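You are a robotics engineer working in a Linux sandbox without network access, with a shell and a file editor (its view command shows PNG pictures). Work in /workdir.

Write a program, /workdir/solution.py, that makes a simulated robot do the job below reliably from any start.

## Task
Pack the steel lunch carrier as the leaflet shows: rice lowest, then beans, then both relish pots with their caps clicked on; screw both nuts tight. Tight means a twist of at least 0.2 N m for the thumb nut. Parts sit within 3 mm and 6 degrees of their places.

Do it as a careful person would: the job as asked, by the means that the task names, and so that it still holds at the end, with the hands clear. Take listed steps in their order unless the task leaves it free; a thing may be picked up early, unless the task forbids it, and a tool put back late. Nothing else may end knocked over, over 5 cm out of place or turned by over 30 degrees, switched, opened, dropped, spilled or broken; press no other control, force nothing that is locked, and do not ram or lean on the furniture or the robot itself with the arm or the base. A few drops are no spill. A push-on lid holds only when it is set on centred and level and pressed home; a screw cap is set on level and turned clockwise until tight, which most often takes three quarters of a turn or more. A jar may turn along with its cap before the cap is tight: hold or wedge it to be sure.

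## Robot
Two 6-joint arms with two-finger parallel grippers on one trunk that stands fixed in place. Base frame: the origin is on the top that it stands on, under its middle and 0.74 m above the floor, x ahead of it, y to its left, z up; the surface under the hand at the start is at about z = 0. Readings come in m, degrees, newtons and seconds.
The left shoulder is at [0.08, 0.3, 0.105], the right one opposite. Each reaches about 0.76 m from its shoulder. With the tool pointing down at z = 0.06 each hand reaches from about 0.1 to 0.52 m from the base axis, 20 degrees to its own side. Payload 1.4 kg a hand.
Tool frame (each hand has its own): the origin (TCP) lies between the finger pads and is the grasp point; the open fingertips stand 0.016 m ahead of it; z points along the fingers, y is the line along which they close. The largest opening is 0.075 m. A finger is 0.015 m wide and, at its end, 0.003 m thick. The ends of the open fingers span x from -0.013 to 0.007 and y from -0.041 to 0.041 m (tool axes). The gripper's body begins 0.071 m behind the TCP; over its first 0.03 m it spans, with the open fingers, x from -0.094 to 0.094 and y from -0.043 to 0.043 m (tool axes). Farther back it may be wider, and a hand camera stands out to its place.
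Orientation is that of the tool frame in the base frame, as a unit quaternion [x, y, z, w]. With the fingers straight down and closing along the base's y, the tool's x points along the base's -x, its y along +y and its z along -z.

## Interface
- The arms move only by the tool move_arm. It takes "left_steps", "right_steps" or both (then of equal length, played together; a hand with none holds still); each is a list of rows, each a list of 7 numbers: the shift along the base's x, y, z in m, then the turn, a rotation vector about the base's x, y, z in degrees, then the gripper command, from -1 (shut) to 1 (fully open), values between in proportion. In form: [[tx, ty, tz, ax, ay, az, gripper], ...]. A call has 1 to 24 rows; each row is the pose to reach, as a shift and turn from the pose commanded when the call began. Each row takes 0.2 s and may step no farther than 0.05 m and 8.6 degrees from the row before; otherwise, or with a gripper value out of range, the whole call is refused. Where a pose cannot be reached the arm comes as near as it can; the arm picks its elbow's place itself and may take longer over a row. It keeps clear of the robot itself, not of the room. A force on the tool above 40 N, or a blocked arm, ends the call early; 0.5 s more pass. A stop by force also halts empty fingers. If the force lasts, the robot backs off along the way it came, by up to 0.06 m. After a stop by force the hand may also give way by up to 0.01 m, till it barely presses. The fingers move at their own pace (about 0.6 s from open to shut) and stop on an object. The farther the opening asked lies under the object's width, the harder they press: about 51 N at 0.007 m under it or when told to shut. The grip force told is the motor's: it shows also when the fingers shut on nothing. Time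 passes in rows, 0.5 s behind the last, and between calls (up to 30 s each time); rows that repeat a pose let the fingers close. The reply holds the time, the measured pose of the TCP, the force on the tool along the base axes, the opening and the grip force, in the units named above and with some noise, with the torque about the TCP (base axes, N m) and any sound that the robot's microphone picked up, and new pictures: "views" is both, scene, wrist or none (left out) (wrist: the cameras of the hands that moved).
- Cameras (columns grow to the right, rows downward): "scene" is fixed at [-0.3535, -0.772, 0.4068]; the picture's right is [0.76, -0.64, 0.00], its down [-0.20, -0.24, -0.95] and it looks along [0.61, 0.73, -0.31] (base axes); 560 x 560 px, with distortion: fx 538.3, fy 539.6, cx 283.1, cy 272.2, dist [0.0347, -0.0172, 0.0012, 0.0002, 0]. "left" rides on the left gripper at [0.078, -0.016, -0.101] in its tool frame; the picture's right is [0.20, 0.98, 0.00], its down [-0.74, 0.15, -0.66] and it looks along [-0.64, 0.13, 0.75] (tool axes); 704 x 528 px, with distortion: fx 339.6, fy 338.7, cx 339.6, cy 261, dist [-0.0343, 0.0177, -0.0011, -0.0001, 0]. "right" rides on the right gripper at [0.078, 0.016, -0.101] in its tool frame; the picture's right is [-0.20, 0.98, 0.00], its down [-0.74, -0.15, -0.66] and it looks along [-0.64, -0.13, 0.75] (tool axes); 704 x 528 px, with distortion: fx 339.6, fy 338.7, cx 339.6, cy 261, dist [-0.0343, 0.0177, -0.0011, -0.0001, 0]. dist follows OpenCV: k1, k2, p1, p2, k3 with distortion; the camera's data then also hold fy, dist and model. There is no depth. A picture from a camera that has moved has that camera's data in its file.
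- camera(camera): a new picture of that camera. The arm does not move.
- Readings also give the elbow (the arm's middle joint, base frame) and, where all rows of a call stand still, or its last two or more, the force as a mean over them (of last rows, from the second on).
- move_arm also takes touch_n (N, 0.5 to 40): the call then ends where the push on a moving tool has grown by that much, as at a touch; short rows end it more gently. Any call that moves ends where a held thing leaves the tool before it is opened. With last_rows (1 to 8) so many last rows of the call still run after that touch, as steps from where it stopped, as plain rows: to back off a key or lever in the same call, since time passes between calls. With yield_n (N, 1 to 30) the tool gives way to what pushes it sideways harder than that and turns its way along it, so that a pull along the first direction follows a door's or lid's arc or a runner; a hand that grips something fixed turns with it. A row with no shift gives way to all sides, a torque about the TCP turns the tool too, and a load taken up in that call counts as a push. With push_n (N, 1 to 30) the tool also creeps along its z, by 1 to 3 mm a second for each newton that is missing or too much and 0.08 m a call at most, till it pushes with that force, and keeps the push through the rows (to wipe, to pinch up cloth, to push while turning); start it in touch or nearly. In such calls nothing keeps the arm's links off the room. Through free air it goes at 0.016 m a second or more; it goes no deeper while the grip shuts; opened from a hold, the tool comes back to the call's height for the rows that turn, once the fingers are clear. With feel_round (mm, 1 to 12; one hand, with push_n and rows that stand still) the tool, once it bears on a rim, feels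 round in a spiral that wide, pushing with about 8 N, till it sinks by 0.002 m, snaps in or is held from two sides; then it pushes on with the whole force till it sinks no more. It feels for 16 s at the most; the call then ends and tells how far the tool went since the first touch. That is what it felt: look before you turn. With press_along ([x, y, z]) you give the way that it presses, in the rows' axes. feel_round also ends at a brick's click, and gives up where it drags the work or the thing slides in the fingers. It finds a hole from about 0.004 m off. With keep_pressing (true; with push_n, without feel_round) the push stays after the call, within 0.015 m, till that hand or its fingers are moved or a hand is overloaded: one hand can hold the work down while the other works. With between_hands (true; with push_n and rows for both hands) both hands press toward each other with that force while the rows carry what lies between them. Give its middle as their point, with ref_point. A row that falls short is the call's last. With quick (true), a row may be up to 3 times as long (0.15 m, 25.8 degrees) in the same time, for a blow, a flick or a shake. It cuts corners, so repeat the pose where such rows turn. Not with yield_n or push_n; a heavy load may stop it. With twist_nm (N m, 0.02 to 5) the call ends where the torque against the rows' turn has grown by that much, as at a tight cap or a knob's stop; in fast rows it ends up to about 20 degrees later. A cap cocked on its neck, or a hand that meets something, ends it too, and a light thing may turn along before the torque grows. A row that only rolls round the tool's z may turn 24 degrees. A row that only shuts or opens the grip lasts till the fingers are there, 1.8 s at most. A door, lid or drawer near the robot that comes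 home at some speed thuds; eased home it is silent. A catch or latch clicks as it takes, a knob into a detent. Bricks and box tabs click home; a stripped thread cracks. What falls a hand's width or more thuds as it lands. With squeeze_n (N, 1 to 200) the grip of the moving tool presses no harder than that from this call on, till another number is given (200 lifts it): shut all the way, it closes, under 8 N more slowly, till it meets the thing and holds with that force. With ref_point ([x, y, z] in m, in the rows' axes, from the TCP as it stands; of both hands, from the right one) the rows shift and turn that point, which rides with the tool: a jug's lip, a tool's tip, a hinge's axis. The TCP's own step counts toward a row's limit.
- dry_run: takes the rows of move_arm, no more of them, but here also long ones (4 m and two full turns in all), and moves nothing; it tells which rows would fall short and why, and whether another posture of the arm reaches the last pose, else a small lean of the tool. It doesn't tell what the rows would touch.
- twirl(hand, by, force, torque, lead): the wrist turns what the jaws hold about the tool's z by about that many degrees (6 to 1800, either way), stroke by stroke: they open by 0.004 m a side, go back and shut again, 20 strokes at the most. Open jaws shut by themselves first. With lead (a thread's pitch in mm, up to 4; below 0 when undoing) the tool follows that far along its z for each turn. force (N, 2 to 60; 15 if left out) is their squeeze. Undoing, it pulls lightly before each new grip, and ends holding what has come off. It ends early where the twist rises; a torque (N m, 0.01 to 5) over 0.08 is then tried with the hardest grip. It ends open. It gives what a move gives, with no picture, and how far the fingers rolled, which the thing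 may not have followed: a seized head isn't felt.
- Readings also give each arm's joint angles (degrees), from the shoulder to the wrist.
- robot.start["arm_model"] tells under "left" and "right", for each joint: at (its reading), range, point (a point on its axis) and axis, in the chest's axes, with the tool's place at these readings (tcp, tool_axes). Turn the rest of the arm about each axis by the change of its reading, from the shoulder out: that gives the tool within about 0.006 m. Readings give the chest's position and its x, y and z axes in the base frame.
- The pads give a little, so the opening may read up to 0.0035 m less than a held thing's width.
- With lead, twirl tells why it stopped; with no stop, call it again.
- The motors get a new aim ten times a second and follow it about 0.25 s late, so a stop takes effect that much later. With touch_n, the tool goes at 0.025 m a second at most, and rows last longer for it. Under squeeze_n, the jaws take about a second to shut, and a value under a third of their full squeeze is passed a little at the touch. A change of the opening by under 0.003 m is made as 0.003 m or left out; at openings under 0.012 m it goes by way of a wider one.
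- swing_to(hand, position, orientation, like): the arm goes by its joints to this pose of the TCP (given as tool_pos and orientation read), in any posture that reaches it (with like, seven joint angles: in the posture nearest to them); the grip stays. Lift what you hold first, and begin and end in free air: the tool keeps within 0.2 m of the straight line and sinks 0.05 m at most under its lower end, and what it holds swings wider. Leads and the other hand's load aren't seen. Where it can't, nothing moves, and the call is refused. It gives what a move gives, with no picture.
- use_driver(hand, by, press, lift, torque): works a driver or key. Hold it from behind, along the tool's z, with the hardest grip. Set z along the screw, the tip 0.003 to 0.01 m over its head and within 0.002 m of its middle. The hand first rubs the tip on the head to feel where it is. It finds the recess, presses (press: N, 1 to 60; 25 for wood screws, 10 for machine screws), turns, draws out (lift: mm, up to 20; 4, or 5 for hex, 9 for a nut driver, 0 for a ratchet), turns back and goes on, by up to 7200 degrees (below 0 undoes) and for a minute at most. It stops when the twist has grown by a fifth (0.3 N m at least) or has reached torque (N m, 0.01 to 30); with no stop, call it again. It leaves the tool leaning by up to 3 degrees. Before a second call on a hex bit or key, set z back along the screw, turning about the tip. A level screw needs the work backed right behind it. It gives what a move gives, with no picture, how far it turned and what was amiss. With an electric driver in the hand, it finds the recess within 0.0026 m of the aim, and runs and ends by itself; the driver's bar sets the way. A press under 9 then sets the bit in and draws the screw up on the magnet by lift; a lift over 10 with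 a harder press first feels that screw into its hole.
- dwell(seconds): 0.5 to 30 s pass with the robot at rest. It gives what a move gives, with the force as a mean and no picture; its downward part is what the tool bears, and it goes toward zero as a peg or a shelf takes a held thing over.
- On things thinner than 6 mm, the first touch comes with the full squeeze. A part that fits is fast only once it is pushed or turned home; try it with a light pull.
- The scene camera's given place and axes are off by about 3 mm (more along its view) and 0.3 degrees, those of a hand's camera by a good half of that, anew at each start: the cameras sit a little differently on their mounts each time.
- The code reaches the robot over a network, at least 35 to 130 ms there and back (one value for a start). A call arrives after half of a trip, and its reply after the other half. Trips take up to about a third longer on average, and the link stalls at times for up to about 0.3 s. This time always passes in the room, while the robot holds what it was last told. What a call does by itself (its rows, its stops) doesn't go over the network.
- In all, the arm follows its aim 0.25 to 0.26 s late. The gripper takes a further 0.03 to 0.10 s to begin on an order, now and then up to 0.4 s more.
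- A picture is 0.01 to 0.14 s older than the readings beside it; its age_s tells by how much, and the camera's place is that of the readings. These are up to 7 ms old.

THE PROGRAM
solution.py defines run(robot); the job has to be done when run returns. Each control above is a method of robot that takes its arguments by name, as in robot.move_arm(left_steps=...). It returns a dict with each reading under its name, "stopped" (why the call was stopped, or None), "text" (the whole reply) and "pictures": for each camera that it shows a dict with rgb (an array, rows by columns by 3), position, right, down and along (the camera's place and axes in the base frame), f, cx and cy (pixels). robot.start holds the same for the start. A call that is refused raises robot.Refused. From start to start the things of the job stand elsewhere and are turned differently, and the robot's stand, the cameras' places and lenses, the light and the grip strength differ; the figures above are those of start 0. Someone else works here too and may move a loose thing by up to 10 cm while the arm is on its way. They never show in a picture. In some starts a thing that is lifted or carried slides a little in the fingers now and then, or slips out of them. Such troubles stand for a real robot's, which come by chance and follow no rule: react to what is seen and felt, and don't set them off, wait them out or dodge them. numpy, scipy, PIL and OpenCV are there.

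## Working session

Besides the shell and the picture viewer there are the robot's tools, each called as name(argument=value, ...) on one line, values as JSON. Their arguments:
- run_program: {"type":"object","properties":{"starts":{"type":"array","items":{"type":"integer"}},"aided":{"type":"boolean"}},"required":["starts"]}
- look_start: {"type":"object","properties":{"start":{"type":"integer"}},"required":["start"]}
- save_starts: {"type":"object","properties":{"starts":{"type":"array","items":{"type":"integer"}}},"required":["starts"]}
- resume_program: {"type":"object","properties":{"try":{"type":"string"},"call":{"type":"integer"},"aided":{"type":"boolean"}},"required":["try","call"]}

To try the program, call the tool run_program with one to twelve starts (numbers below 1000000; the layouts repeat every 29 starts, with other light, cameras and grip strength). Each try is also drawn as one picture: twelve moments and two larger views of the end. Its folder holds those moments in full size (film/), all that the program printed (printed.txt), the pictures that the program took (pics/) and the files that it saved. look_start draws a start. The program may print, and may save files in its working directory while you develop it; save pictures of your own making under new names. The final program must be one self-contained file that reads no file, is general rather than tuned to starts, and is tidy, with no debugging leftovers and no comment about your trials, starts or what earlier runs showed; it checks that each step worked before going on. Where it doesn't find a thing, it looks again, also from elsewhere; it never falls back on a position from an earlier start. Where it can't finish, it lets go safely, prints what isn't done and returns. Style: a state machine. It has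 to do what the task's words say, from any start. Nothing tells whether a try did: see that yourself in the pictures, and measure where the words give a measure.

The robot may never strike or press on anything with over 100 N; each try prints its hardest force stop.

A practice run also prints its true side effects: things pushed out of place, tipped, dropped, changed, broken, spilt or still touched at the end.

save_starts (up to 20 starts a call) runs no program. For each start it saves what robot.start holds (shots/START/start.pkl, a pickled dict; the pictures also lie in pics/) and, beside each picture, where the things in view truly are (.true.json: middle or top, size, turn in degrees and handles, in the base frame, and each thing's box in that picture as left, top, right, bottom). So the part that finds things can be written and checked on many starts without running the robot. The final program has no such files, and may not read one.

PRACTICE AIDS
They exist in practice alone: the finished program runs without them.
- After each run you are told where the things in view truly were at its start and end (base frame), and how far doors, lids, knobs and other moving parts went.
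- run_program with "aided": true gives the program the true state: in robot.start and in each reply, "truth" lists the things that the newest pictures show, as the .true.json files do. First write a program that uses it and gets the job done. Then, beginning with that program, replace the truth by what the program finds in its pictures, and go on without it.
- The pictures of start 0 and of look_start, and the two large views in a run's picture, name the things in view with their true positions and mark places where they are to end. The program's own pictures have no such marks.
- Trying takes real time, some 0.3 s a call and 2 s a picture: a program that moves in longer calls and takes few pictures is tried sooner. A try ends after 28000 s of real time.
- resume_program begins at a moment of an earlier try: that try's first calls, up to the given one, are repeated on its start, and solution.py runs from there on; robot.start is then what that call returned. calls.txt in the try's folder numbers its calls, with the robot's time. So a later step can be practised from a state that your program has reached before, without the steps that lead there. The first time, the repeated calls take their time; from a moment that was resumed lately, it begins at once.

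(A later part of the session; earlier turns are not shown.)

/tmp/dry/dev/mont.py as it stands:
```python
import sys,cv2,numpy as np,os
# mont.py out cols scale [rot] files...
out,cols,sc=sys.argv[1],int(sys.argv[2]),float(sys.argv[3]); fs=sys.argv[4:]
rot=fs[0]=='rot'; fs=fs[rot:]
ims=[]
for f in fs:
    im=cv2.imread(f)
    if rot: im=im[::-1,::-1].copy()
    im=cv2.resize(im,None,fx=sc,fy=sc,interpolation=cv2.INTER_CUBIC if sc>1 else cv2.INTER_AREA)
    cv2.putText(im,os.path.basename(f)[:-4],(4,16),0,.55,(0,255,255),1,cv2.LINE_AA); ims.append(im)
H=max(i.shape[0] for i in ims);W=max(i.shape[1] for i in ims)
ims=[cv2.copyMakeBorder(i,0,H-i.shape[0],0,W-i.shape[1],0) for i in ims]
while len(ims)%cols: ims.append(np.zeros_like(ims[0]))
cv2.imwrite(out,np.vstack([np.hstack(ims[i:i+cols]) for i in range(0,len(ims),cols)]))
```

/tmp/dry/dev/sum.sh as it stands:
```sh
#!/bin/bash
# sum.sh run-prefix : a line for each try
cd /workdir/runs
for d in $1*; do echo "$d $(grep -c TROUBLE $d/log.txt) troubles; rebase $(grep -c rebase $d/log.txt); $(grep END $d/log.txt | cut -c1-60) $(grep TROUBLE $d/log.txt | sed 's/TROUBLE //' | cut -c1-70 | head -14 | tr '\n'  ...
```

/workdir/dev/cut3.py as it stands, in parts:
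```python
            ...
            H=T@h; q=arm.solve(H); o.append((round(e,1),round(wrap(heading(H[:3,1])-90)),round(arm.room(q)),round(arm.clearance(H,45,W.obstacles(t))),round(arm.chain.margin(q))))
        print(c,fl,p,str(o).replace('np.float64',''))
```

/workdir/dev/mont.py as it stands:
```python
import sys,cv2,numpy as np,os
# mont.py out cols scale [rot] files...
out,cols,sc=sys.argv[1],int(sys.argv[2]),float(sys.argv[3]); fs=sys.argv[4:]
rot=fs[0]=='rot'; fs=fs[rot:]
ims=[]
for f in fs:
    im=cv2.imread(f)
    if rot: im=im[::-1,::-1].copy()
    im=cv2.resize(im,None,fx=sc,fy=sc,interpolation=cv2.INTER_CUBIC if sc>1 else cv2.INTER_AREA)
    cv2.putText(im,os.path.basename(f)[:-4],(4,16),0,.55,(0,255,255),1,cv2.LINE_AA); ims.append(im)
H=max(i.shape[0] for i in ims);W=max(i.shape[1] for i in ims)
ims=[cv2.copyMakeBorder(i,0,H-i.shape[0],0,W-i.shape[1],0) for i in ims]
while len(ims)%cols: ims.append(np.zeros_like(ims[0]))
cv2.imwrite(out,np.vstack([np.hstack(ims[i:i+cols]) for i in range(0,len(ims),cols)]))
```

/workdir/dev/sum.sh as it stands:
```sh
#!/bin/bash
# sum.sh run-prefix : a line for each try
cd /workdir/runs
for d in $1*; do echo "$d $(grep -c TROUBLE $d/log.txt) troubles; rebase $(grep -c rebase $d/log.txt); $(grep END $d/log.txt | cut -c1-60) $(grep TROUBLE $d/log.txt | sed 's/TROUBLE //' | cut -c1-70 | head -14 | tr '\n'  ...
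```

run_program(starts=[126,127,128,129,130,131,133,134,135,136,137,138], aided=true)

```text
start 126: the program ran to its end; ended at 243 s after 84 calls; force stops 0; side effects: none; picture: runs/065_start126/film.png
truly, at the start (base frame, m): lunch carrier frame middle [0.282, -0.073, 0.084], turned -77.0 degrees; rice tin middle [0.255, 0.314, 0.031], turned 0.0 degrees; dished tin lid middle [0.413, 0.444, 0.015], turned 180.0 degrees; bean tin middle [0.255, 0.184, 0.031], turned 0.0 degrees; dished tin lid middle [0.413, 0.314, 0.015], turned 180.0 degrees; relish tin middle [0.255, 0.444, 0.031], turned 0.0 degrees; dished tin lid middle [0.413, 0.184, 0.015], turned 180.0 degrees; relish pot middle [0.214, -0.233, 0.02], turned -180.0 degrees; relish pot middle [0.215, -0.301, 0.02], turned -180.0 degrees; carrying bar middle [0.344, -0.277, 0.032], turned -90.0 degrees; red lunch spoon middle [0.375, -0.367, 0.078], turned -90.0 degrees; blue lunch fork middle [0.375, -0.417, 0.077], turned -90.0 degrees; relish pot cap middle [0.282, -0.232, 0.013], turned -180.0 degrees; thumb nut middle [0.215, -0.408, 0.016], turned -180.0 degrees; relish pot cap middle [0.283, -0.3, 0.013], turned -180.0 degrees; thumb nut middle [0.283, -0.407, 0.016], turned -180.0 degrees
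truly, at the end (base frame, m): lunch carrier frame middle [0.282, -0.073, 0.084], turned -77.0 degrees; rice tin middle [0.352, 0.249, 0.058], turned -108.0 degrees; dished tin lid middle [0.413, 0.444, 0.015], turned 180.0 degrees; bean tin middle [0.254, 0.183, 0.031], turned 0.0 degrees; dished tin lid middle [0.413, 0.314, 0.015], turned -180.0 degrees; relish tin middle [0.255, 0.444, 0.031], turned 0.0 degrees; dished tin lid middle [0.413, 0.184, 0.015], turned 180.0 degrees; relish pot middle [0.214, -0.233, 0.02], turned -180.0 degrees; relish pot middle [0.215, -0.301, 0.02], turned -180.0 degrees; carrying bar middle [0.344, -0.277, 0.032], turned -90.0 degrees; red lunch spoon middle [0.375, -0.367, 0.078], turned -90.0 degrees; blue lunch fork middle [0.375, -0.417, 0.077], turned -90.0 degrees; relish pot cap middle [0.282, -0.232, 0.013], turned -180.0 degrees; thumb nut middle [0.215, -0.408, 0.016], turned -180.0 degrees; relish pot cap middle [0.283, -0.3, 0.013], turned -180.0 degrees; thumb nut middle [0.283, -0.407, 0.016], turned -180.0 degrees
rice tin: the rice tin is not in the fingers
rice tin: the rice tin was not found
Not done: rice tin, lid of the rice tin, bean tin, lid of the bean tin, relish tin, left relish pot, right relish pot, cap of the left relish pot, cap of the right relish pot, lid of the relish tin, carrying bar, left thumb nut, right thumb nut, tightening of the right thumb nut, tightening of the left thumb nut, second tightening of the right thumb nut, second tightening of the left thumb nut, spoon, fork

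start 127: the program ran to its end; ended at 1658 s after 883 calls; force stops 0; side effects: none; picture: runs/065_start127/film.png
truly, at the start (base frame, m): lunch carrier frame middle [0.212, -0.077, 0.084], turned -95.0 degrees; rice tin middle [0.205, 0.314, 0.031], turned 0.0 degrees; dished tin lid middle [0.363, 0.444, 0.015], turned 180.0 degrees; bean tin middle [0.205, 0.184, 0.031], turned 0.0 degrees; dished tin lid middle [0.363, 0.314, 0.015], turned 180.0 degrees; relish tin middle [0.205, 0.444, 0.031], turned 0.0 degrees; dished tin lid middle [0.363, 0.184, 0.015], turned 180.0 degrees; relish pot middle [0.156, -0.304, 0.02], turned -178.0 degrees; carrying bar middle [0.285, -0.278, 0.032], turned -88.0 degrees; red lunch spoon middle [0.318, -0.367, 0.078], turned -88.0 degrees; blue lunch fork middle [0.319, -0.417, 0.077], turned -88.0 degrees; relish pot cap middle [0.222, -0.234, 0.013], turned -178.0 degrees; thumb nut middle [0.159, -0.411, 0.016], turned -178.0 degrees; relish pot cap middle [0.224, -0.302, 0.013], turned -178.0 degrees; thumb nut middle [0.227, -0.409, 0.016], turned -178.0 degrees; large green board middle [0.275, 0.314, 0.004], turned -90.0 degrees
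truly, at the end (base frame, m): lunch carrier frame middle [0.211, -0.077, 0.084], turned -96.0 degrees; rice tin middle [0.197, -0.075, 0.029], turned -96.0 degrees; dished tin lid middle [0.198, -0.076, 0.143], turned 92.0 degrees; bean tin middle [0.197, -0.076, 0.077], turned -96.0 degrees; dished tin lid middle [0.195, -0.075, 0.095], turned 131.0 degrees; relish tin middle [0.198, -0.075, 0.125], turned -96.0 degrees; dished tin lid middle [0.198, -0.076, 0.047], turned 178.0 degrees; carrying bar middle [0.197, -0.075, 0.173], turned -96.0 degrees; blue lunch fork middle [0.265, -0.112, 0.075], turned 84.0 degrees; thumb nut middle [0.19, -0.139, 0.164], turned -146.0 degrees; thumb nut middle [0.204, -0.012, 0.164], turned 3.0 degrees; large green board middle [0.275, 0.314, 0.004], turned -90.0 degrees; small green board middle [0.242, -0.324, 0.019], turned -89.0 degrees; green checked napkin middle [0.552, 0.398, 0.02], its own corners [[0.562, 0.414, 0.001], [0.458, 0.465, 0.001], [0.479, 0.312, 0.001], [0.632, 0.33, 0.011]], 27% lying open; lunch carrier leaflet middle [0.539, -0.083, 0.133], turned -90.0 degrees
The lunch carrier is packed.

start 128: the program ran to its end; ended at 1631 s after 866 calls; force stops 0; side effects: none; picture: runs/065_start128/film.png
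truly, at the start (base frame, m): lunch carrier frame middle [0.214, -0.079, 0.084], turned -89.0 degrees; rice tin middle [0.205, 0.314, 0.031], turned 0.0 degrees; dished tin lid middle [0.363, 0.444, 0.015], turned 180.0 degrees; bean tin middle [0.205, 0.184, 0.031], turned 0.0 degrees; dished tin lid middle [0.363, 0.314, 0.015], turned 180.0 degrees; relish tin middle [0.205, 0.444, 0.031], turned 0.0 degrees; dished tin lid middle [0.363, 0.184, 0.015], turned 180.0 degrees; relish pot middle [0.16, -0.221, 0.02], turned 180.0 degrees; relish pot middle [0.16, -0.289, 0.02], turned 180.0 degrees; carrying bar middle [0.29, -0.266, 0.032], turned -90.0 degrees; red lunch spoon middle [0.32, -0.356, 0.078], turned -90.0 degrees; blue lunch fork middle [0.32, -0.406, 0.077], turned -90.0 degrees; relish pot cap middle [0.228, -0.221, 0.013], turned 180.0 degrees; thumb nut middle [0.16, -0.396, 0.016], turned 180.0 degrees; relish pot cap middle [0.228, -0.289, 0.013], turned 180.0 degrees; thumb nut middle [0.228, -0.396, 0.016], turned 180.0 degrees
truly, at the end (base frame, m): lunch carrier frame middle [0.213, -0.078, 0.084], turned -90.0 degrees; rice tin middle [0.199, -0.078, 0.029], turned -89.0 degrees; dished tin lid middle [0.199, -0.078, 0.143], turned 93.0 degrees; bean tin middle [0.198, -0.079, 0.077], turned -90.0 degrees; dished tin lid middle [0.199, -0.079, 0.095], turned 137.0 degrees; relish tin middle [0.198, -0.078, 0.125], turned -90.0 degrees; dished tin lid middle [0.2, -0.078, 0.047], turned 179.0 degrees; carrying bar middle [0.199, -0.078, 0.173], turned -90.0 degrees; red lunch spoon middle [0.27, -0.048, 0.076], turned 91.0 degrees; blue lunch fork middle [0.27, -0.108, 0.075], turned 90.0 degrees; thumb nut middle [0.199, -0.143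, 0.164], turned 43.0 degrees; thumb nut middle [0.198, -0.015, 0.164], turned 7.0 degrees; large green board middle [0.275, 0.314, 0.004], turned -90.0 degrees; small green board middle [0.245, -0.311, 0.019], turned -90.0 degrees; green checked napkin middle [0.552, 0.398, 0.02], its own corners [[0.562, 0.414, 0.001], [0.458, 0.465, 0.001], [0.479, 0.312, 0.001], [0.632, 0.33, 0.011]], 27% lying open; lunch carrier leaflet middle [0.529, -0.107, 0.133], turned -88.0 degrees
right thumb nut: the thumb nut has slid in the fingers
The lunch carrier is packed.

start 129: the program ran to its end; ended at 1641 s after 905 calls; force stops 0; side effects: none; picture: runs/065_start129/film.png
truly, at the start (base frame, m): lunch carrier frame middle [0.193, -0.087, 0.084], turned -89.0 degrees; rice tin middle [0.205, 0.314, 0.031], turned 0.0 degrees; dished tin lid middle [0.363, 0.444, 0.015], turned 180.0 degrees; bean tin middle [0.205, 0.184, 0.031], turned 0.0 degrees; dished tin lid middle [0.363, 0.314, 0.015], turned 180.0 degrees; relish tin middle [0.205, 0.444, 0.031], turned 0.0 degrees; dished tin lid middle [0.363, 0.184, 0.015], turned 180.0 degrees; relish pot middle [0.169, -0.309, 0.02], turned 178.0 degrees; carrying bar middle [0.3, -0.289, 0.032], turned -92.0 degrees; red lunch spoon middle [0.327, -0.38, 0.078], turned -92.0 degrees; blue lunch fork middle [0.326, -0.43, 0.077], turned -92.0 degrees; relish pot cap middle [0.239, -0.242, 0.013], turned 178.0 degrees; thumb nut middle [0.166, -0.416, 0.016], turned 178.0 degrees; relish pot cap middle [0.237, -0.31, 0.013], turned 178.0 degrees; thumb nut middle [0.234, -0.417, 0.016], turned 178.0 degrees; large green board middle [0.275, 0.314, 0.004], turned -90.0 degrees
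truly, at the end (base frame, m): lunch carrier frame middle [0.192, -0.086, 0.084], turned -89.0 degrees; rice tin middle [0.178, -0.086, 0.029], turned -89.0 degrees; dished tin lid middle [0.178, -0.086, 0.143], turned 84.0 degrees; bean tin middle [0.178, -0.087, 0.077], turned -89.0 degrees; dished tin lid middle [0.177, -0.087, 0.095], turned 146.0 degrees; relish tin middle [0.178, -0.086, 0.125], turned -89.0 degrees; dished tin lid middle [0.178, -0.086, 0.047], turned -169.0 degrees; carrying bar middle [0.178, -0.086, 0.173], turned -89.0 degrees; red lunch spoon middle [0.249, -0.056, 0.076], turned 92.0 degrees; blue lunch fork middle [0.25, -0.115, 0.075], turned 91.0 degrees; thumb nut middle [0.176, -0.022, 0.164], turned -67.0 degrees; thumb nut middle [0.178, -0.15, 0.164], turned -48.0 degrees; large green board middle [0.275, 0.314, 0.004], turned -90.0 degrees; small green board middle [0.253, -0.333, 0.019], turned -92.0 degrees; green checked napkin middle [0.552, 0.398, 0.02], its own corners [[0.562, 0.414, 0.001], [0.458, 0.465, 0.001], [0.479, 0.312, 0.001], [0.632, 0.33, 0.011]], 27% lying open; lunch carrier leaflet middle [0.535, -0.076, 0.133], turned -90.0 degrees
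lid of the rice tin: the lid is not where it was
carrying bar: the carrying bar does not go in
carrying bar: the carrying bar does not go in
carrying bar: the carrier was not found
carrying bar: the carrying bar does not go in
left thumb nut: the thumb nut has slid in the fingers
The lunch carrier is packed.

start 130: the program ran to its end; ended at 1719 s after 928 calls; force stops 0; side effects: none; picture: runs/065_start130/film.png
truly, at the start (base frame, m): lunch carrier frame middle [0.268, -0.077, 0.084], turned -80.0 degrees; rice tin middle [0.205, 0.314, 0.031], turned 0.0 degrees; dished tin lid middle [0.363, 0.444, 0.015], turned 180.0 degrees; bean tin middle [0.205, 0.184, 0.031], turned 0.0 degrees; dished tin lid middle [0.363, 0.314, 0.015], turned 180.0 degrees; relish tin middle [0.205, 0.444, 0.031], turned 0.0 degrees; dished tin lid middle [0.363, 0.184, 0.015], turned 180.0 degrees; relish pot middle [0.162, -0.249, 0.02], turned -175.0 degrees; relish pot middle [0.167, -0.317, 0.02], turned -175.0 degrees; carrying bar middle [0.295, -0.283, 0.032], turned -85.0 degrees; red lunch spoon middle [0.332, -0.37, 0.078], turned -85.0 degrees; blue lunch fork middle [0.336, -0.42, 0.077], turned -85.0 degrees; relish pot cap middle [0.229, -0.243, 0.013], turned -175.0 degrees; thumb nut middle [0.176, -0.423, 0.016], turned -175.0 degrees; relish pot cap middle [0.235, -0.311, 0.013], turned -175.0 degrees; thumb nut middle [0.244, -0.418, 0.016], turned -175.0 degrees
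truly, at the end (base frame, m): lunch carrier frame middle [0.268, -0.077, 0.084], turned -80.0 degrees; rice tin middle [0.254, -0.079, 0.029], turned -80.0 degrees; dished tin lid middle [0.254, -0.08, 0.143], turned 85.0 degrees; bean tin middle [0.254, -0.079, 0.077], turned -80.0 degrees; dished tin lid middle [0.254, -0.079, 0.095], turned 157.0 degrees; relish tin middle [0.254, -0.08, 0.125], turned -80.0 degrees; dished tin lid middle [0.254, -0.078, 0.047], turned -163.0 degrees; carrying bar middle [0.254, -0.079, 0.173], turned 100.0 degrees; red lunch spoon middle [0.319, -0.037, 0.076], turned 100.0 degrees; blue lunch fork middle [0.329, -0.096, 0.075], turned 100.0 degrees; thumb nut middle [0.265, -0.143, 0.164], turned -34.0 degrees; thumb nut middle [0.242, -0.017, 0.164], turned -31.0 degrees; large green board middle [0.275, 0.314, 0.004], turned -90.0 degrees; small green board middle [0.254, -0.332, 0.019], turned -85.0 degrees; green checked napkin middle [0.552, 0.398, 0.02], its own corners [[0.562, 0.414, 0.001], [0.458, 0.465, 0.001], [0.479, 0.312, 0.001], [0.632, 0.33, 0.011]], 27% lying open; lunch carrier leaflet middle [0.537, -0.082, 0.133], turned -90.0 degrees
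left thumb nut: the thumb nut has slid in the fingers
left thumb nut: the left thumb nut does not go home
The lunch carrier is packed.

start 131: the program ran to its end; ended at 1701 s after 903 calls; force stops 0; side effects: none; picture: runs/065_start131/film.png
truly, at the start (base frame, m): lunch carrier frame middle [0.223, -0.078, 0.084], turned -93.0 degrees; rice tin middle [0.205, 0.314, 0.031], turned 0.0 degrees; dished tin lid middle [0.363, 0.444, 0.015], turned 180.0 degrees; bean tin middle [0.205, 0.184, 0.031], turned 0.0 degrees; dished tin lid middle [0.363, 0.314, 0.015], turned 180.0 degrees; relish tin middle [0.205, 0.444, 0.031], turned 0.0 degrees; dished tin lid middle [0.363, 0.184, 0.015], turned 180.0 degrees; relish pot middle [0.162, -0.292, 0.02], turned 179.0 degrees; carrying bar middle [0.293, -0.271, 0.032], turned -91.0 degrees; red lunch spoon middle [0.321, -0.361, 0.078], turned -91.0 degrees; blue lunch fork middle [0.32, -0.411, 0.077], turned -91.0 degrees; relish pot cap middle [0.232, -0.225, 0.013], turned 179.0 degrees; thumb nut middle [0.161, -0.399, 0.016], turned 179.0 degrees; relish pot cap middle [0.23, -0.293, 0.013], turned 179.0 degrees; thumb nut middle [0.228, -0.4, 0.016], turned 179.0 degrees; large green board middle [0.275, 0.314, 0.004], turned -90.0 degrees
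truly, at the end (base frame, m): lunch carrier frame middle [0.222, -0.078, 0.084], turned -93.0 degrees; rice tin middle [0.208, -0.076, 0.029], turned -93.0 degrees; dished tin lid middle [0.209, -0.076, 0.143], turned 78.0 degrees; bean tin middle [0.207, -0.077, 0.077], turned -94.0 degrees; dished tin lid middle [0.208, -0.077, 0.095], turned 129.0 degrees; relish tin middle [0.209, -0.076, 0.125], turned -94.0 degrees; dished tin lid middle [0.209, -0.075, 0.047], turned 174.0 degrees; carrying bar middle [0.209, -0.077, 0.173], turned -94.0 degrees; red lunch spoon middle [0.281, -0.051, 0.076], turned 88.0 degrees; blue lunch fork middle [0.277, -0.111, 0.075], turned 87.0 degrees; thumb nut middle [0.204, -0.141, 0.164], turned 18.0 degrees; thumb nut middle [0.212, -0.013, 0.164], turned 10.0 degrees; large green board middle [0.275, 0.314, 0.004], turned -90.0 degrees; small green board middle [0.247, -0.315, 0.019], turned -91.0 degrees; green checked napkin middle [0.552, 0.398, 0.02], its own corners [[0.562, 0.414, 0.001], [0.458, 0.465, 0.001], [0.479, 0.312, 0.001], [0.632, 0.33, 0.011]], 27% lying open; lunch carrier leaflet middle [0.537, -0.066, 0.133], turned -91.0 degrees
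carrying bar: the carrying bar is not in the fingers
left thumb nut: the hand has no room to turn the nut
The lunch carrier is packed.

start 133: the program ran to its end; ended at 1634 s after 848 calls; force stops 0; side effects: none; picture: runs/065_start133/film.png
truly, at the start (base frame, m): lunch carrier frame middle [0.208, -0.083, 0.084], turned -95.0 degrees; rice tin middle [0.205, 0.314, 0.031], turned 0.0 degrees; dished tin lid middle [0.363, 0.444, 0.015], turned 180.0 degrees; bean tin middle [0.205, 0.184, 0.031], turned 0.0 degrees; dished tin lid middle [0.363, 0.314, 0.015], turned 180.0 degrees; relish tin middle [0.205, 0.444, 0.031], turned 0.0 degrees; dished tin lid middle [0.363, 0.184, 0.015], turned 180.0 degrees; relish pot middle [0.162, -0.24, 0.02], turned 179.0 degrees; relish pot middle [0.161, -0.308, 0.02], turned 179.0 degrees; carrying bar middle [0.291, -0.288, 0.032], turned -91.0 degrees; red lunch spoon middle [0.319, -0.379, 0.078], turned -91.0 degrees; blue lunch fork middle [0.318, -0.429, 0.077], turned -91.0 degrees; relish pot cap middle [0.23, -0.242, 0.013], turned 179.0 degrees; thumb nut middle [0.158, -0.415, 0.016], turned 179.0 degrees; relish pot cap middle [0.229, -0.31, 0.013], turned 179.0 degrees; thumb nut middle [0.226, -0.416, 0.016], turned 179.0 degrees
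truly, at the end (base frame, m): lunch carrier frame middle [0.209, -0.084, 0.084], turned -99.0 degrees; rice tin middle [0.195, -0.081, 0.029], turned -99.0 degrees; dished tin lid middle [0.196, -0.082, 0.143], turned 81.0 degrees; bean tin middle [0.195, -0.082, 0.077], turned -99.0 degrees; dished tin lid middle [0.196, -0.082, 0.095], turned 137.0 degrees; relish tin middle [0.196, -0.081, 0.125], turned -99.0 degrees; dished tin lid middle [0.195, -0.081, 0.047], turned 176.0 degrees; carrying bar middle [0.196, -0.081, 0.173], turned -99.0 degrees; red lunch spoon middle [0.27, -0.064, 0.076], turned 82.0 degrees; blue lunch fork middle [0.262, -0.123, 0.075], turned 81.0 degrees; thumb nut middle [0.205, -0.018, 0.164], turned -82.0 degrees; thumb nut middle [0.185, -0.145, 0.164], turned -116.0 degrees; large green board middle [0.275, 0.314, 0.004], turned -90.0 degrees; small green board middle [0.245, -0.332, 0.019], turned -91.0 degrees; green checked napkin middle [0.552, 0.398, 0.02], its own corners [[0.562, 0.414, 0.001], [0.458, 0.465, 0.001], [0.479, 0.312, 0.001], [0.632, 0.33, 0.011]], 27% lying open; lunch carrier leaflet middle [0.542, -0.084, 0.133], turned -90.0 degrees
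The lunch carrier is packed.

start 134: the program ran to its end; ended at 1716 s after 926 calls; force stops 0; side effects: none; picture: runs/065_start134/film.png
truly, at the start (base frame, m): lunch carrier frame middle [0.267, -0.072, 0.084], turned -85.0 degrees; rice tin middle [0.205, 0.314, 0.031], turned 0.0 degrees; dished tin lid middle [0.363, 0.444, 0.015], turned 180.0 degrees; bean tin middle [0.205, 0.184, 0.031], turned 0.0 degrees; dished tin lid middle [0.363, 0.314, 0.015], turned 180.0 degrees; relish tin middle [0.205, 0.444, 0.031], turned 0.0 degrees; dished tin lid middle [0.363, 0.184, 0.015], turned 180.0 degrees; relish pot middle [0.159, -0.253, 0.02], turned -177.0 degrees; relish pot middle [0.162, -0.32, 0.02], turned -177.0 degrees; carrying bar middle [0.291, -0.291, 0.032], turned -87.0 degrees; red lunch spoon middle [0.326, -0.379, 0.078], turned -87.0 degrees; blue lunch fork middle [0.328, -0.429, 0.077], turned -87.0 degrees; relish pot cap middle [0.227, -0.249, 0.013], turned -177.0 degrees; thumb nut middle [0.168, -0.427, 0.016], turned -177.0 degrees; relish pot cap middle [0.23, -0.317, 0.013], turned -177.0 degrees; thumb nut middle [0.236, -0.424, 0.016], turned -177.0 degrees
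truly, at the end (base frame, m): lunch carrier frame middle [0.266, -0.071, 0.084], turned -85.0 degrees; rice tin middle [0.252, -0.073, 0.029], turned -85.0 degrees; dished tin lid middle [0.252, -0.071, 0.143], turned 101.0 degrees; bean tin middle [0.252, -0.073, 0.077], turned -85.0 degrees; dished tin lid middle [0.252, -0.073, 0.095], turned 151.0 degrees; relish tin middle [0.252, -0.072, 0.125], turned -85.0 degrees; dished tin lid middle [0.252, -0.074, 0.047], turned -172.0 degrees; carrying bar middle [0.253, -0.073, 0.173], turned -85.0 degrees; red lunch spoon middle [0.321, -0.037, 0.076], turned 95.0 degrees; blue lunch fork middle [0.326, -0.097, 0.075], turned 95.0 degrees; thumb nut middle [0.257, -0.136, 0.164], turned -118.0 degrees; thumb nut middle [0.246, -0.009, 0.164], turned 15.0 degrees; large green board middle [0.275, 0.314, 0.004], turned -90.0 degrees; small green board middle [0.248, -0.338, 0.019], turned -87.0 degrees; green checked napkin middle [0.552, 0.398, 0.02], its own corners [[0.562, 0.414, 0.001], [0.458, 0.465, 0.001], [0.479, 0.312, 0.001], [0.632, 0.33, 0.011]], 27% lying open; lunch carrier leaflet middle [0.535, -0.076, 0.133], turned -90.0 degrees
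cap of the left relish pot: the cap is not where it was
cap of the left relish pot: the right arm was stopped on its way
fork: the fork does not go in
fork: the fork does not go in
The lunch carrier is packed.

start 135: the program ran to its end; ended at 1738 s after 900 calls; force stops 0; side effects: none; picture: runs/065_start135/film.png
truly, at the start (base frame, m): lunch carrier frame middle [0.238, -0.074, 0.084], turned -88.0 degrees; rice tin middle [0.205, 0.314, 0.031], turned 0.0 degrees; dished tin lid middle [0.363, 0.444, 0.015], turned 180.0 degrees; bean tin middle [0.205, 0.184, 0.031], turned 0.0 degrees; dished tin lid middle [0.363, 0.314, 0.015], turned 180.0 degrees; relish tin middle [0.205, 0.444, 0.031], turned 0.0 degrees; dished tin lid middle [0.363, 0.184, 0.015], turned 180.0 degrees; relish pot middle [0.16, -0.221, 0.02], turned 180.0 degrees; relish pot middle [0.16, -0.289, 0.02], turned 180.0 degrees; carrying bar middle [0.29, -0.266, 0.032], turned -90.0 degrees; red lunch spoon middle [0.32, -0.356, 0.078], turned -90.0 degrees; blue lunch fork middle [0.32, -0.406, 0.077], turned -90.0 degrees; thumb nut middle [0.16, -0.396, 0.016], turned 180.0 degrees; relish pot cap middle [0.228, -0.289, 0.013], turned 180.0 degrees; thumb nut middle [0.228, -0.396, 0.016], turned 180.0 degrees; large green board middle [0.275, 0.314, 0.004], turned -90.0 degrees
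truly, at the end (base frame, m): lunch carrier frame middle [0.238, -0.074, 0.084], turned -88.0 degrees; dished tin lid middle [0.225, -0.075, 0.143], turned 92.0 degrees; bean tin middle [0.224, -0.074, 0.077], turned -88.0 degrees; dished tin lid middle [0.223, -0.074, 0.095], turned 140.0 degrees; relish tin middle [0.224, -0.075, 0.125], turned -88.0 degrees; dished tin lid middle [0.224, -0.075, 0.047], turned -174.0 degrees; carrying bar middle [0.225, -0.075, 0.173], turned -88.0 degrees; red lunch spoon middle [0.294, -0.042, 0.076], turned 92.0 degrees; blue lunch fork middle [0.296, -0.102, 0.075], turned 92.0 degrees; thumb nut middle [0.226, -0.139, 0.164], turned 20.0 degrees; thumb nut middle [0.222, -0.011, 0.164], turned 3.0 degrees; large green board middle [0.275, 0.314, 0.004], turned -90.0 degrees; small green board middle [0.245, -0.311, 0.019], turned -90.0 degrees; green checked napkin middle [0.552, 0.398, 0.02], its own corners [[0.562, 0.414, 0.001], [0.458, 0.465, 0.001], [0.479, 0.312, 0.001], [0.632, 0.33, 0.011]], 27% lying open; lunch carrier leaflet middle [0.534, -0.114, 0.133], turned -90.0 degrees
bean tin: the ears of the bean tin are not where they were
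left thumb nut: the thumb nut has slid in the fingers
The lunch carrier is packed.

start 136: the program ran to its end; ended at 1680 s after 889 calls; force stops 0; side effects: none; picture: runs/065_start136/film.png
truly, at the start (base frame, m): lunch carrier frame middle [0.269, -0.086, 0.084], turned -91.0 degrees; rice tin middle [0.205, 0.314, 0.031], turned 0.0 degrees; dished tin lid middle [0.363, 0.444, 0.015], turned 180.0 degrees; bean tin middle [0.205, 0.184, 0.031], turned 0.0 degrees; dished tin lid middle [0.363, 0.314, 0.015], turned 180.0 degrees; relish tin middle [0.205, 0.444, 0.031], turned 0.0 degrees; dished tin lid middle [0.363, 0.184, 0.015], turned 180.0 degrees; relish pot middle [0.163, -0.305, 0.02], turned -175.0 degrees; carrying bar middle [0.29, -0.272, 0.032], turned -85.0 degrees; red lunch spoon middle [0.328, -0.359, 0.078], turned -85.0 degrees; blue lunch fork middle [0.332, -0.409, 0.077], turned -85.0 degrees; thumb nut middle [0.171, -0.412, 0.016], turned -175.0 degrees; relish pot cap middle [0.23, -0.3, 0.013], turned -175.0 degrees; thumb nut middle [0.239, -0.406, 0.016], turned -175.0 degrees; large green board middle [0.275, 0.314, 0.004], turned -90.0 degrees; small green board middle [0.249, -0.32, 0.019], turned -85.0 degrees
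truly, at the end (base frame, m): lunch carrier frame middle [0.269, -0.086, 0.084], turned -91.0 degrees; rice tin middle [0.254, -0.086, 0.029], turned -91.0 degrees; dished tin lid middle [0.256, -0.086, 0.143], turned 105.0 degrees; bean tin middle [0.254, -0.085, 0.077], turned -92.0 degrees; dished tin lid middle [0.254, -0.085, 0.095], turned 144.0 degrees; relish tin middle [0.255, -0.085, 0.125], turned -91.0 degrees; dished tin lid middle [0.254, -0.086, 0.047], turned -175.0 degrees; carrying bar middle [0.255, -0.086, 0.173], turned -91.0 degrees; red lunch spoon middle [0.327, -0.057, 0.076], turned 89.0 degrees; blue lunch fork middle [0.326, -0.117, 0.075], turned 89.0 degrees; thumb nut middle [0.253, -0.149, 0.164], turned -140.0 degrees; thumb nut middle [0.256, -0.021, 0.164], turned -2.0 degrees; large green board middle [0.275, 0.314, 0.004], turned -90.0 degrees; small green board middle [0.249, -0.32, 0.019], turned -85.0 degrees; green checked napkin middle [0.552, 0.398, 0.02], its own corners [[0.562, 0.414, 0.001], [0.458, 0.465, 0.001], [0.479, 0.312, 0.001], [0.632, 0.33, 0.011]], 27% lying open; lunch carrier leaflet middle [0.522, -0.111, 0.133], turned -88.0 degrees
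left thumb nut: the hand has no room to turn the nut
left thumb nut: the left thumb nut does not go home
The lunch carrier is packed.

start 137: the program ran to its end; ended at 1740 s after 960 calls; force stops 0; side effects: none; picture: runs/065_start137/film.png
truly, at the start (base frame, m): lunch carrier frame middle [0.258, -0.083, 0.084], turned -95.0 degrees; rice tin middle [0.205, 0.314, 0.031], turned 0.0 degrees; dished tin lid middle [0.363, 0.444, 0.015], turned 180.0 degrees; bean tin middle [0.205, 0.184, 0.031], turned 0.0 degrees; dished tin lid middle [0.363, 0.314, 0.015], turned 180.0 degrees; relish tin middle [0.205, 0.444, 0.031], turned 0.0 degrees; dished tin lid middle [0.363, 0.184, 0.015], turned 180.0 degrees; relish pot middle [0.168, -0.224, 0.02], turned 179.0 degrees; relish pot middle [0.167, -0.292, 0.02], turned 179.0 degrees; carrying bar middle [0.297, -0.271, 0.032], turned -91.0 degrees; red lunch spoon middle [0.326, -0.362, 0.078], turned -91.0 degrees; blue lunch fork middle [0.325, -0.412, 0.077], turned -91.0 degrees; relish pot cap middle [0.236, -0.225, 0.013], turned 179.0 degrees; thumb nut middle [0.165, -0.399, 0.016], turned 179.0 degrees; relish pot cap middle [0.235, -0.293, 0.013], turned 179.0 degrees; thumb nut middle [0.233, -0.4, 0.016], turned 179.0 degrees
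truly, at the end (base frame, m): lunch carrier frame middle [0.257, -0.083, 0.084], turned -95.0 degrees; rice tin middle [0.243, -0.082, 0.029], turned -96.0 degrees; dished tin lid middle [0.245, -0.081, 0.143], turned 97.0 degrees; bean tin middle [0.242, -0.082, 0.077], turned -95.0 degrees; dished tin lid middle [0.242, -0.081, 0.095], turned 140.0 degrees; relish tin middle [0.244, -0.081, 0.125], turned -95.0 degrees; dished tin lid middle [0.243, -0.082, 0.047], turned 180.0 degrees; carrying bar middle [0.244, -0.082, 0.173], turned -95.0 degrees; red lunch spoon middle [0.317, -0.058, 0.076], turned 85.0 degrees; blue lunch fork middle [0.312, -0.118, 0.075], turned 85.0 degrees; thumb nut middle [0.237, -0.145, 0.164], turned -4.0 degrees; thumb nut middle [0.249, -0.018, 0.164], turned 2.0 degrees; large green board middle [0.275, 0.314, 0.004], turned -90.0 degrees; small green board middle [0.251, -0.316, 0.019], turned -91.0 degrees; green checked napkin middle [0.552, 0.398, 0.02], its own corners [[0.562, 0.414, 0.001], [0.458, 0.465, 0.001], [0.479, 0.312, 0.001], [0.632, 0.33, 0.011]], 27% lying open; lunch carrier leaflet middle [0.511, -0.112, 0.133], turned -92.0 degrees
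rice tin: the rice tin is not in the fingers
relish tin: the relish tin is not in the fingers
relish tin: the relish tin is not in the fingers
right thumb nut: the thumb nut has slid in the fingers
The lunch carrier is packed.

start 138: the program ran to its end; ended at 1678 s after 891 calls; force stops 0; side effects: none; picture: runs/065_start138/film.png
truly, at the start (base frame, m): lunch carrier frame middle [0.267, -0.075, 0.084], turned -86.0 degrees; rice tin middle [0.205, 0.314, 0.031], turned 0.0 degrees; dished tin lid middle [0.363, 0.444, 0.015], turned 180.0 degrees; bean tin middle [0.205, 0.184, 0.031], turned 0.0 degrees; dished tin lid middle [0.363, 0.314, 0.015], turned 180.0 degrees; relish tin middle [0.205, 0.444, 0.031], turned 0.0 degrees; dished tin lid middle [0.363, 0.184, 0.015], turned 180.0 degrees; relish pot middle [0.16, -0.289, 0.02], turned 180.0 degrees; carrying bar middle [0.29, -0.266, 0.032], turned -90.0 degrees; red lunch spoon middle [0.32, -0.356, 0.078], turned -90.0 degrees; blue lunch fork middle [0.32, -0.406, 0.077], turned -90.0 degrees; thumb nut middle [0.16, -0.396, 0.016], turned 180.0 degrees; relish pot cap middle [0.228, -0.289, 0.013], turned 180.0 degrees; thumb nut middle [0.228, -0.396, 0.016], turned 180.0 degrees; large green board middle [0.275, 0.314, 0.004], turned -90.0 degrees; small green board middle [0.245, -0.311, 0.019], turned -90.0 degrees
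truly, at the end (base frame, m): lunch carrier frame middle [0.266, -0.074, 0.084], turned -86.0 degrees; rice tin middle [0.251, -0.075, 0.029], turned -86.0 degrees; dished tin lid middle [0.253, -0.076, 0.143], turned 86.0 degrees; bean tin middle [0.252, -0.075, 0.077], turned -86.0 degrees; dished tin lid middle [0.252, -0.075, 0.095], turned 149.0 degrees; relish tin middle [0.252, -0.075, 0.125], turned -86.0 degrees; dished tin lid middle [0.252, -0.075, 0.047], turned -171.0 degrees; carrying bar middle [0.252, -0.075, 0.173], turned -86.0 degrees; blue lunch fork middle [0.325, -0.101, 0.075], turned 94.0 degrees; thumb nut middle [0.256, -0.139, 0.164], turned -27.0 degrees; thumb nut middle [0.247, -0.011, 0.164], turned -1.0 degrees; large green board middle [0.275, 0.314, 0.004], turned -90.0 degrees; small green board middle [0.245, -0.311, 0.019], turned -90.0 degrees; green checked napkin middle [0.552, 0.398, 0.02], its own corners [[0.562, 0.414, 0.001], [0.458, 0.465, 0.001], [0.479, 0.312, 0.001], [0.632, 0.33, 0.011]], 27% lying open; lunch carrier leaflet middle [0.538, -0.073, 0.133], turned -90.0 degrees
The lunch carrier is packed.
```

```bash
cd /workdir/dev; ./sum.sh 065 | cut -c1-420; grep -v "^clock\|== state" ../runs/065_start126/log.txt | sed 's/np.float64//g' | cut -c1-170 | head -50; ls ../runs/065_start126/ | tr '\n' ' '
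```

```text
065_start126 2 troubles; rebase 0; END ['rice tin', 'lid of the rice tin', 'bean tin', 'lid of  the rice tin is not in the fingers 48;the rice tin was not found 83;
065_start127 0 troubles; rebase 2; END [] 
065_start128 1 troubles; rebase 2; END [] the thumb nut has slid in the fingers 468;
065_start129 6 troubles; rebase 0; END [] the lid is not where it was 73;the carrying bar does not go in 356;the carrying bar does not go in 367;the carrier was not found 368;the carrying bar does not go in 382;the thumb nut has slid in the fingers 408;
065_start130 2 troubles; rebase 4; END [] the thumb nut has slid in the fingers 396;the left thumb nut does not go home 434;
065_start131 2 troubles; rebase 0; END [] the carrying bar is not in the fingers 352;the hand has no room to turn the nut 397;
065_start133 0 troubles; rebase 2; END [] 
065_start134 4 troubles; rebase 4; END [] the cap is not where it was 242;the right arm was stopped on its way 250;the fork does not go in 895;the fork does not go in 905;
065_start135 2 troubles; rebase 0; END [] the ears of the bean tin are not where they were 92;the thumb nut has slid in the fingers 380;
065_start136 2 troubles; rebase 0; END [] the hand has no room to turn the nut 370;the left thumb nut does not go home 404;
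065_start137 4 troubles; rebase 1; END [] the rice tin is not in the fingers 42;the relish tin is not in the fingers 178;the relish tin is not in the fingers 193;the thumb nut has slid in the fingers 562;
065_start138 0 troubles; rebase 2; END [] 
> survey_all 0
> next_step 35
===== rice tin
> start_over 35
> choose 36
  suited [(5.5, 34), (5.5, 37), (5.5, 37), ((1.6), 34), ((1.0), 28)]
  # 37 dry_run {'every row is in reach': ''}
  grasp rice tin 8.88 [254.8  316.21   7.97] pitch 34.0 yaw 12.25
> pick 37
   loose 0.88 [-1.15  0.01  0.   -0.    0.    0.01] [ 0.29 -0.   -0.82  0.29 -0.33 -0.02]
   ears [(0.26, -36), (0.27, -30), (0.26, -12), (0.8, 0)]
    nb lid 0.68 0.85
    nb bean tin 0.2 0.47
    nb relish tin 0.28 0.58
  shut 1.6 60.0 [-0.22  0.56 -0.5   0.05  0.32  0.12]
   load [0.89, 0.83] 2 [-1.21 -1.07  0.1  -0.07 -0.1   1.91] 1.6
> carry 47
  carry 4.17
  # 48 move_arm stopped in row 7 (left hand): the held thing left the tool; the commanded pose is now the measured one
TROUBLE the rice tin is not in the fingers 48
> seek 48
> look_round 50
  seen rice tin 0.3 (array([392.11, 255.23,  10.74]), (-99.01524298987368), (12.360668446773227))
  seen rice tin 0.28 (array([406.19, 250.19,  11.1 ]), (59.71937161656506), (16.83641018491867))
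  seen rice tin 0.29 (array([343.2 , 139.27,   0.  ]), (-7.002080641609305), (9.697004570246171e-05))
  seen rice tin 0.41 (array([325.33, 382.2 ,   8.  ]), (-82.9495017266449), (0.00015748594909749465))
  seen rice tin 0.38 (array([502.37, 351.88,   8.  ]), (29.480639425188865), (0.00020185563599550607))
  seen rice tin 0.3 (array([481.29, 381.29,   8.  ]), (-71.62085969800624), (7.615354631895552e-05))
  seen rice tin 0.32 (array([354.52, 284.99,  19.65]), (11.911236254728268), (4.131851439188964))
  seen rice tin 0.29 (array([508.16, 337.81,  10.93]), (-64.95514889670656), (12.217339325982742))
  seen rice tin 0.36 (array([485.24, 364.58,   0.  ]), (-81.44943638988177), (1.6621199035983837e-05))
  seen rice tin 0.43 (array([468.87,  34.04,  17.32]), (-105.97948381160722), (18.063217781577105))
  seen rice tin 0.41 (array([439.42, 384.88,   8.21]), (-41.6198725904623), (3.8288701588079284))
TROUBLE the rice tin was not found 83
> give_up 83
> finish 83
> report 84
END ['rice tin', 'lid of the rice tin', 'bean tin', 'lid of the bean tin', 'relish tin', 'left relish pot', 'right relish pot', 'cap of the left relish pot', 'cap of the 
calls.txt film film.png log.txt p-16_53.jpg p-16_56.jpg p-16_59.jpg p-16_62.jpg p-16_65.jpg p-16_68.jpg p-16_71.jpg p-16_74.jpg p-16_77.jpg p-16_80.jpg p-16_83.jpg p40.jpg pics printed.txt rec.pkl solution.py state_s0.pkl 
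```

```bash
cd /workdir/dev; python3 mont.py /tmp/m.png 2 0.7 ../runs/065_start126/p40.jpg ../runs/065_start126/p-16_53.jpg ../runs/065_start126/p-16_56.jpg ../runs/065_start126/p-16_59.jpg; grep -n "TROUBLE" -B14 -A12 ../runs/065_start137/log.txt | grep -v "clock\|== state\|nb " | sed 's/np.float64//g' | cut -c1-150 | head -90
```

```text
5-===== rice tin
6-> start_over 32
7-> choose 33
8-  suited [(5.5, 34), (5.5, 37), (5.5, 37), ((1.6), 34), ((0.9), 28)]
9-  # 34 dry_run {'every row is in reach': ''}
10-  grasp rice tin 6.1 [192.52 313.23   7.97] pitch 37.0 yaw 24.03
11-> pick 34
12-   loose 0.93 [-0.64 -0.24  0.   -0.    0.   -0.02] [ 0.16  0.06 -0.59  0.17 -0.33 -0.01]
13-   ears [(0.95, 0)]
16-  shut 3.1 57.1 [ 0.27 -0.97 -0.03 -0.32 -0.07 -0.23]
17-  # 42 move_arm stopped in row 5 (left hand): the held thing left the tool; the commanded pose is now the measured one
18:TROUBLE the rice tin is not in the fingers 42
19-> seek 42
20-> look_round 44
21-  seen rice tin 0.92 (array([194.31, 303.7 ,   8.  ]), (5.4074130519090104), (0.00026264469814385927))
22-  seen rice tin 0.95 (array([194.25, 304.13,   8.01]), (5.633521949375238), (0.0002358085098704634))
23-> start_over 50
24-> choose 50
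25-  suited [(5.5, 34), (5.5, 37), (5.5, 37), ((1.6), 34), ((0.9), 28)]
26-  # 51 dry_run {'every row is in reach': ''}
27-  grasp rice tin 6.91 [194.25 304.13   8.01] pitch 34.0 yaw 17.63
28-> pick 51
29-   loose 0.9 [-0.4  -0.09  0.   -0.    0.   -0.19] [ 0.1   0.02 -0.42  0.11 -0.32 -0.  ]
30-   ears [(0.26, -36), (0.85, 0)]
--
173-> next_step 169
176-===== relish tin
177-> start_over 169
178-> choose 169
179-  suited [(5.5, 28), (5.5, 28), (5.5, 28), (5.5, 34), (5.5, 34)]
180-  grasp relish tin 8.74 [192.45 443.18   8.12] pitch 28.0 yaw -12.0
181-> pick 169
182-   loose 0.71 [ 1.23  0.76  0.   -0.    0.01 -0.14] [-0.31 -0.19 -0.24  0.32 -0.63 -0.01]
183-   ears [(0.62, 0)]
185-  shut 1.2 57.4 [ 0.34  0.34  0.18  0.23 -0.14 -0.36]
186-  # 178 move_arm stopped in row 4 (left hand): the held thing left the tool; the commanded pose is now the measured one
187:TROUBLE the relish tin is not in the fingers 178
188-> seek 178
189-> look_round 180
190-  seen relish tin 0.94 (array([195.96, 443.59,   8.  ]), (-2.596254816546753), (0.00015840204907271698))
191-  seen relish tin 0.89 (array([195.61, 444.55,   7.98]), (-2.281304437298509), (0.00022250428887955154))
192-> start_over 186
193-> choose 186
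194-  suited [(5.5, 28), (5.5, 28), (5.5, 28), (5.5, 34), (5.5, 34)]
195-  grasp relish tin 8.72 [195.61 444.55   7.98] pitch 28.0 yaw -14.28
196-> pick 186
197-   loose 0.71 [ 1.05  0.22  0.   -0.    0.01 -0.26] [-0.26 -0.05 -0.21  0.32 -0.56  0.01]
198-   ears [(0.25, -12), (0.61, 0)]
200-  shut 1.0 56.5 [ 0.32 -0.49 -0.23 -0.01 -0.32 -0.26]
201-  # 193 move_arm stopped in row 5 (left hand): the held thing left the tool; the commanded pose is now the measured one
202:TROUBLE the relish tin is not in the fingers 193
203-> seek 193
204-> look_round 195
205-  seen relish tin 0.93 (array([198.19, 441.72,   8.  ]), (-5.944116836229832), (0.0001668379440024425))
206-  seen relish tin 0.95 (array([198.27, 441.93,   8.  ]), (-5.841483790639666), (0.00013655575018786285))
207-> start_over 201
208-> choose 201
209-  suited [(5.5, 28), (5.5, 28), (5.5, 28), (5.5, 34), (5.5, 34)]
210-  grasp relish tin 8.71 [198.27 441.93   8.  ] pitch 28.0 yaw -17.84
211-> pick 201
212-   loose 0.65 [ 0.8   0.88  0.   -0.    0.01 -0.14] [-0.2  -0.22 -0.21  0.3  -0.54 -0.01]
213-   ears [(0.72, 0), (0.26, 6)]
--
506-  PLACED left thumb nut [0.81, 0.69, 0.18] [-0.55 -0.43 -0.69  0.04 -0.29 -0.15] ('TRUE', array([-64. ,  -0.5, 157. ]), 43, 0)
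507-> next_step 552
510-===== right thumb nut
511-> start_over 552
512-> choose 552
513-  suited [(5.5, 20), (5.5, 16), (5.5, 24), (5.5, 12)]
514-  # 553 dry_run {'every row is in reach': ''}
515-  grasp thumb nut 8.58 [ 152.24 -398.38    8.04] pitch 20.0 yaw -132.93
516-> pick 553
517-   loose 0.69 [ 1.29  0.51  0.    0.    0.   -0.11] [-0.32 -0.13 -0.74  0.04 -0.08 -0.01]
518-  shut 25.7 26.3 [ 0.16  1.11 -0.29  0.01 -0.31 -0.02]
519-   load [0.94, 1.0] 2 [-1.06 -0.88 -1.37  0.81 -0.06  0.  ] 25.7
520:TROUBLE the thumb nut has slid in the fingers 562
521-> start_over 562
522-> put_back 562
523-> choose 569
524-  suited [(5.5, 20), (5.5, 16), (5.5, 24), (5.5, 12)]
525-  # 570 dry_run {'every row is in reach': ''}
526-  grasp thumb nut 8.59 [ 157.55 -395.33    8.04] pitch 20.0 yaw 42.77
527-> pick 570
528-   loose 0.82 [-0.78 -0.28  0.   -0.   -0.   -0.1 ] [ 0.19  0.07 -0.34 -0.02  0.04 -0.  ]
529-  shut 25.7 27.2 [0.08 0.23 0.32 0.14 0.06 0.07]
530-   load [0.98, 1.0] 2 [ 1.38  0.92 -0.61 -0.35 -0.12 -0.  ] 25.7
531-> carry 578
532-  carry 0
```

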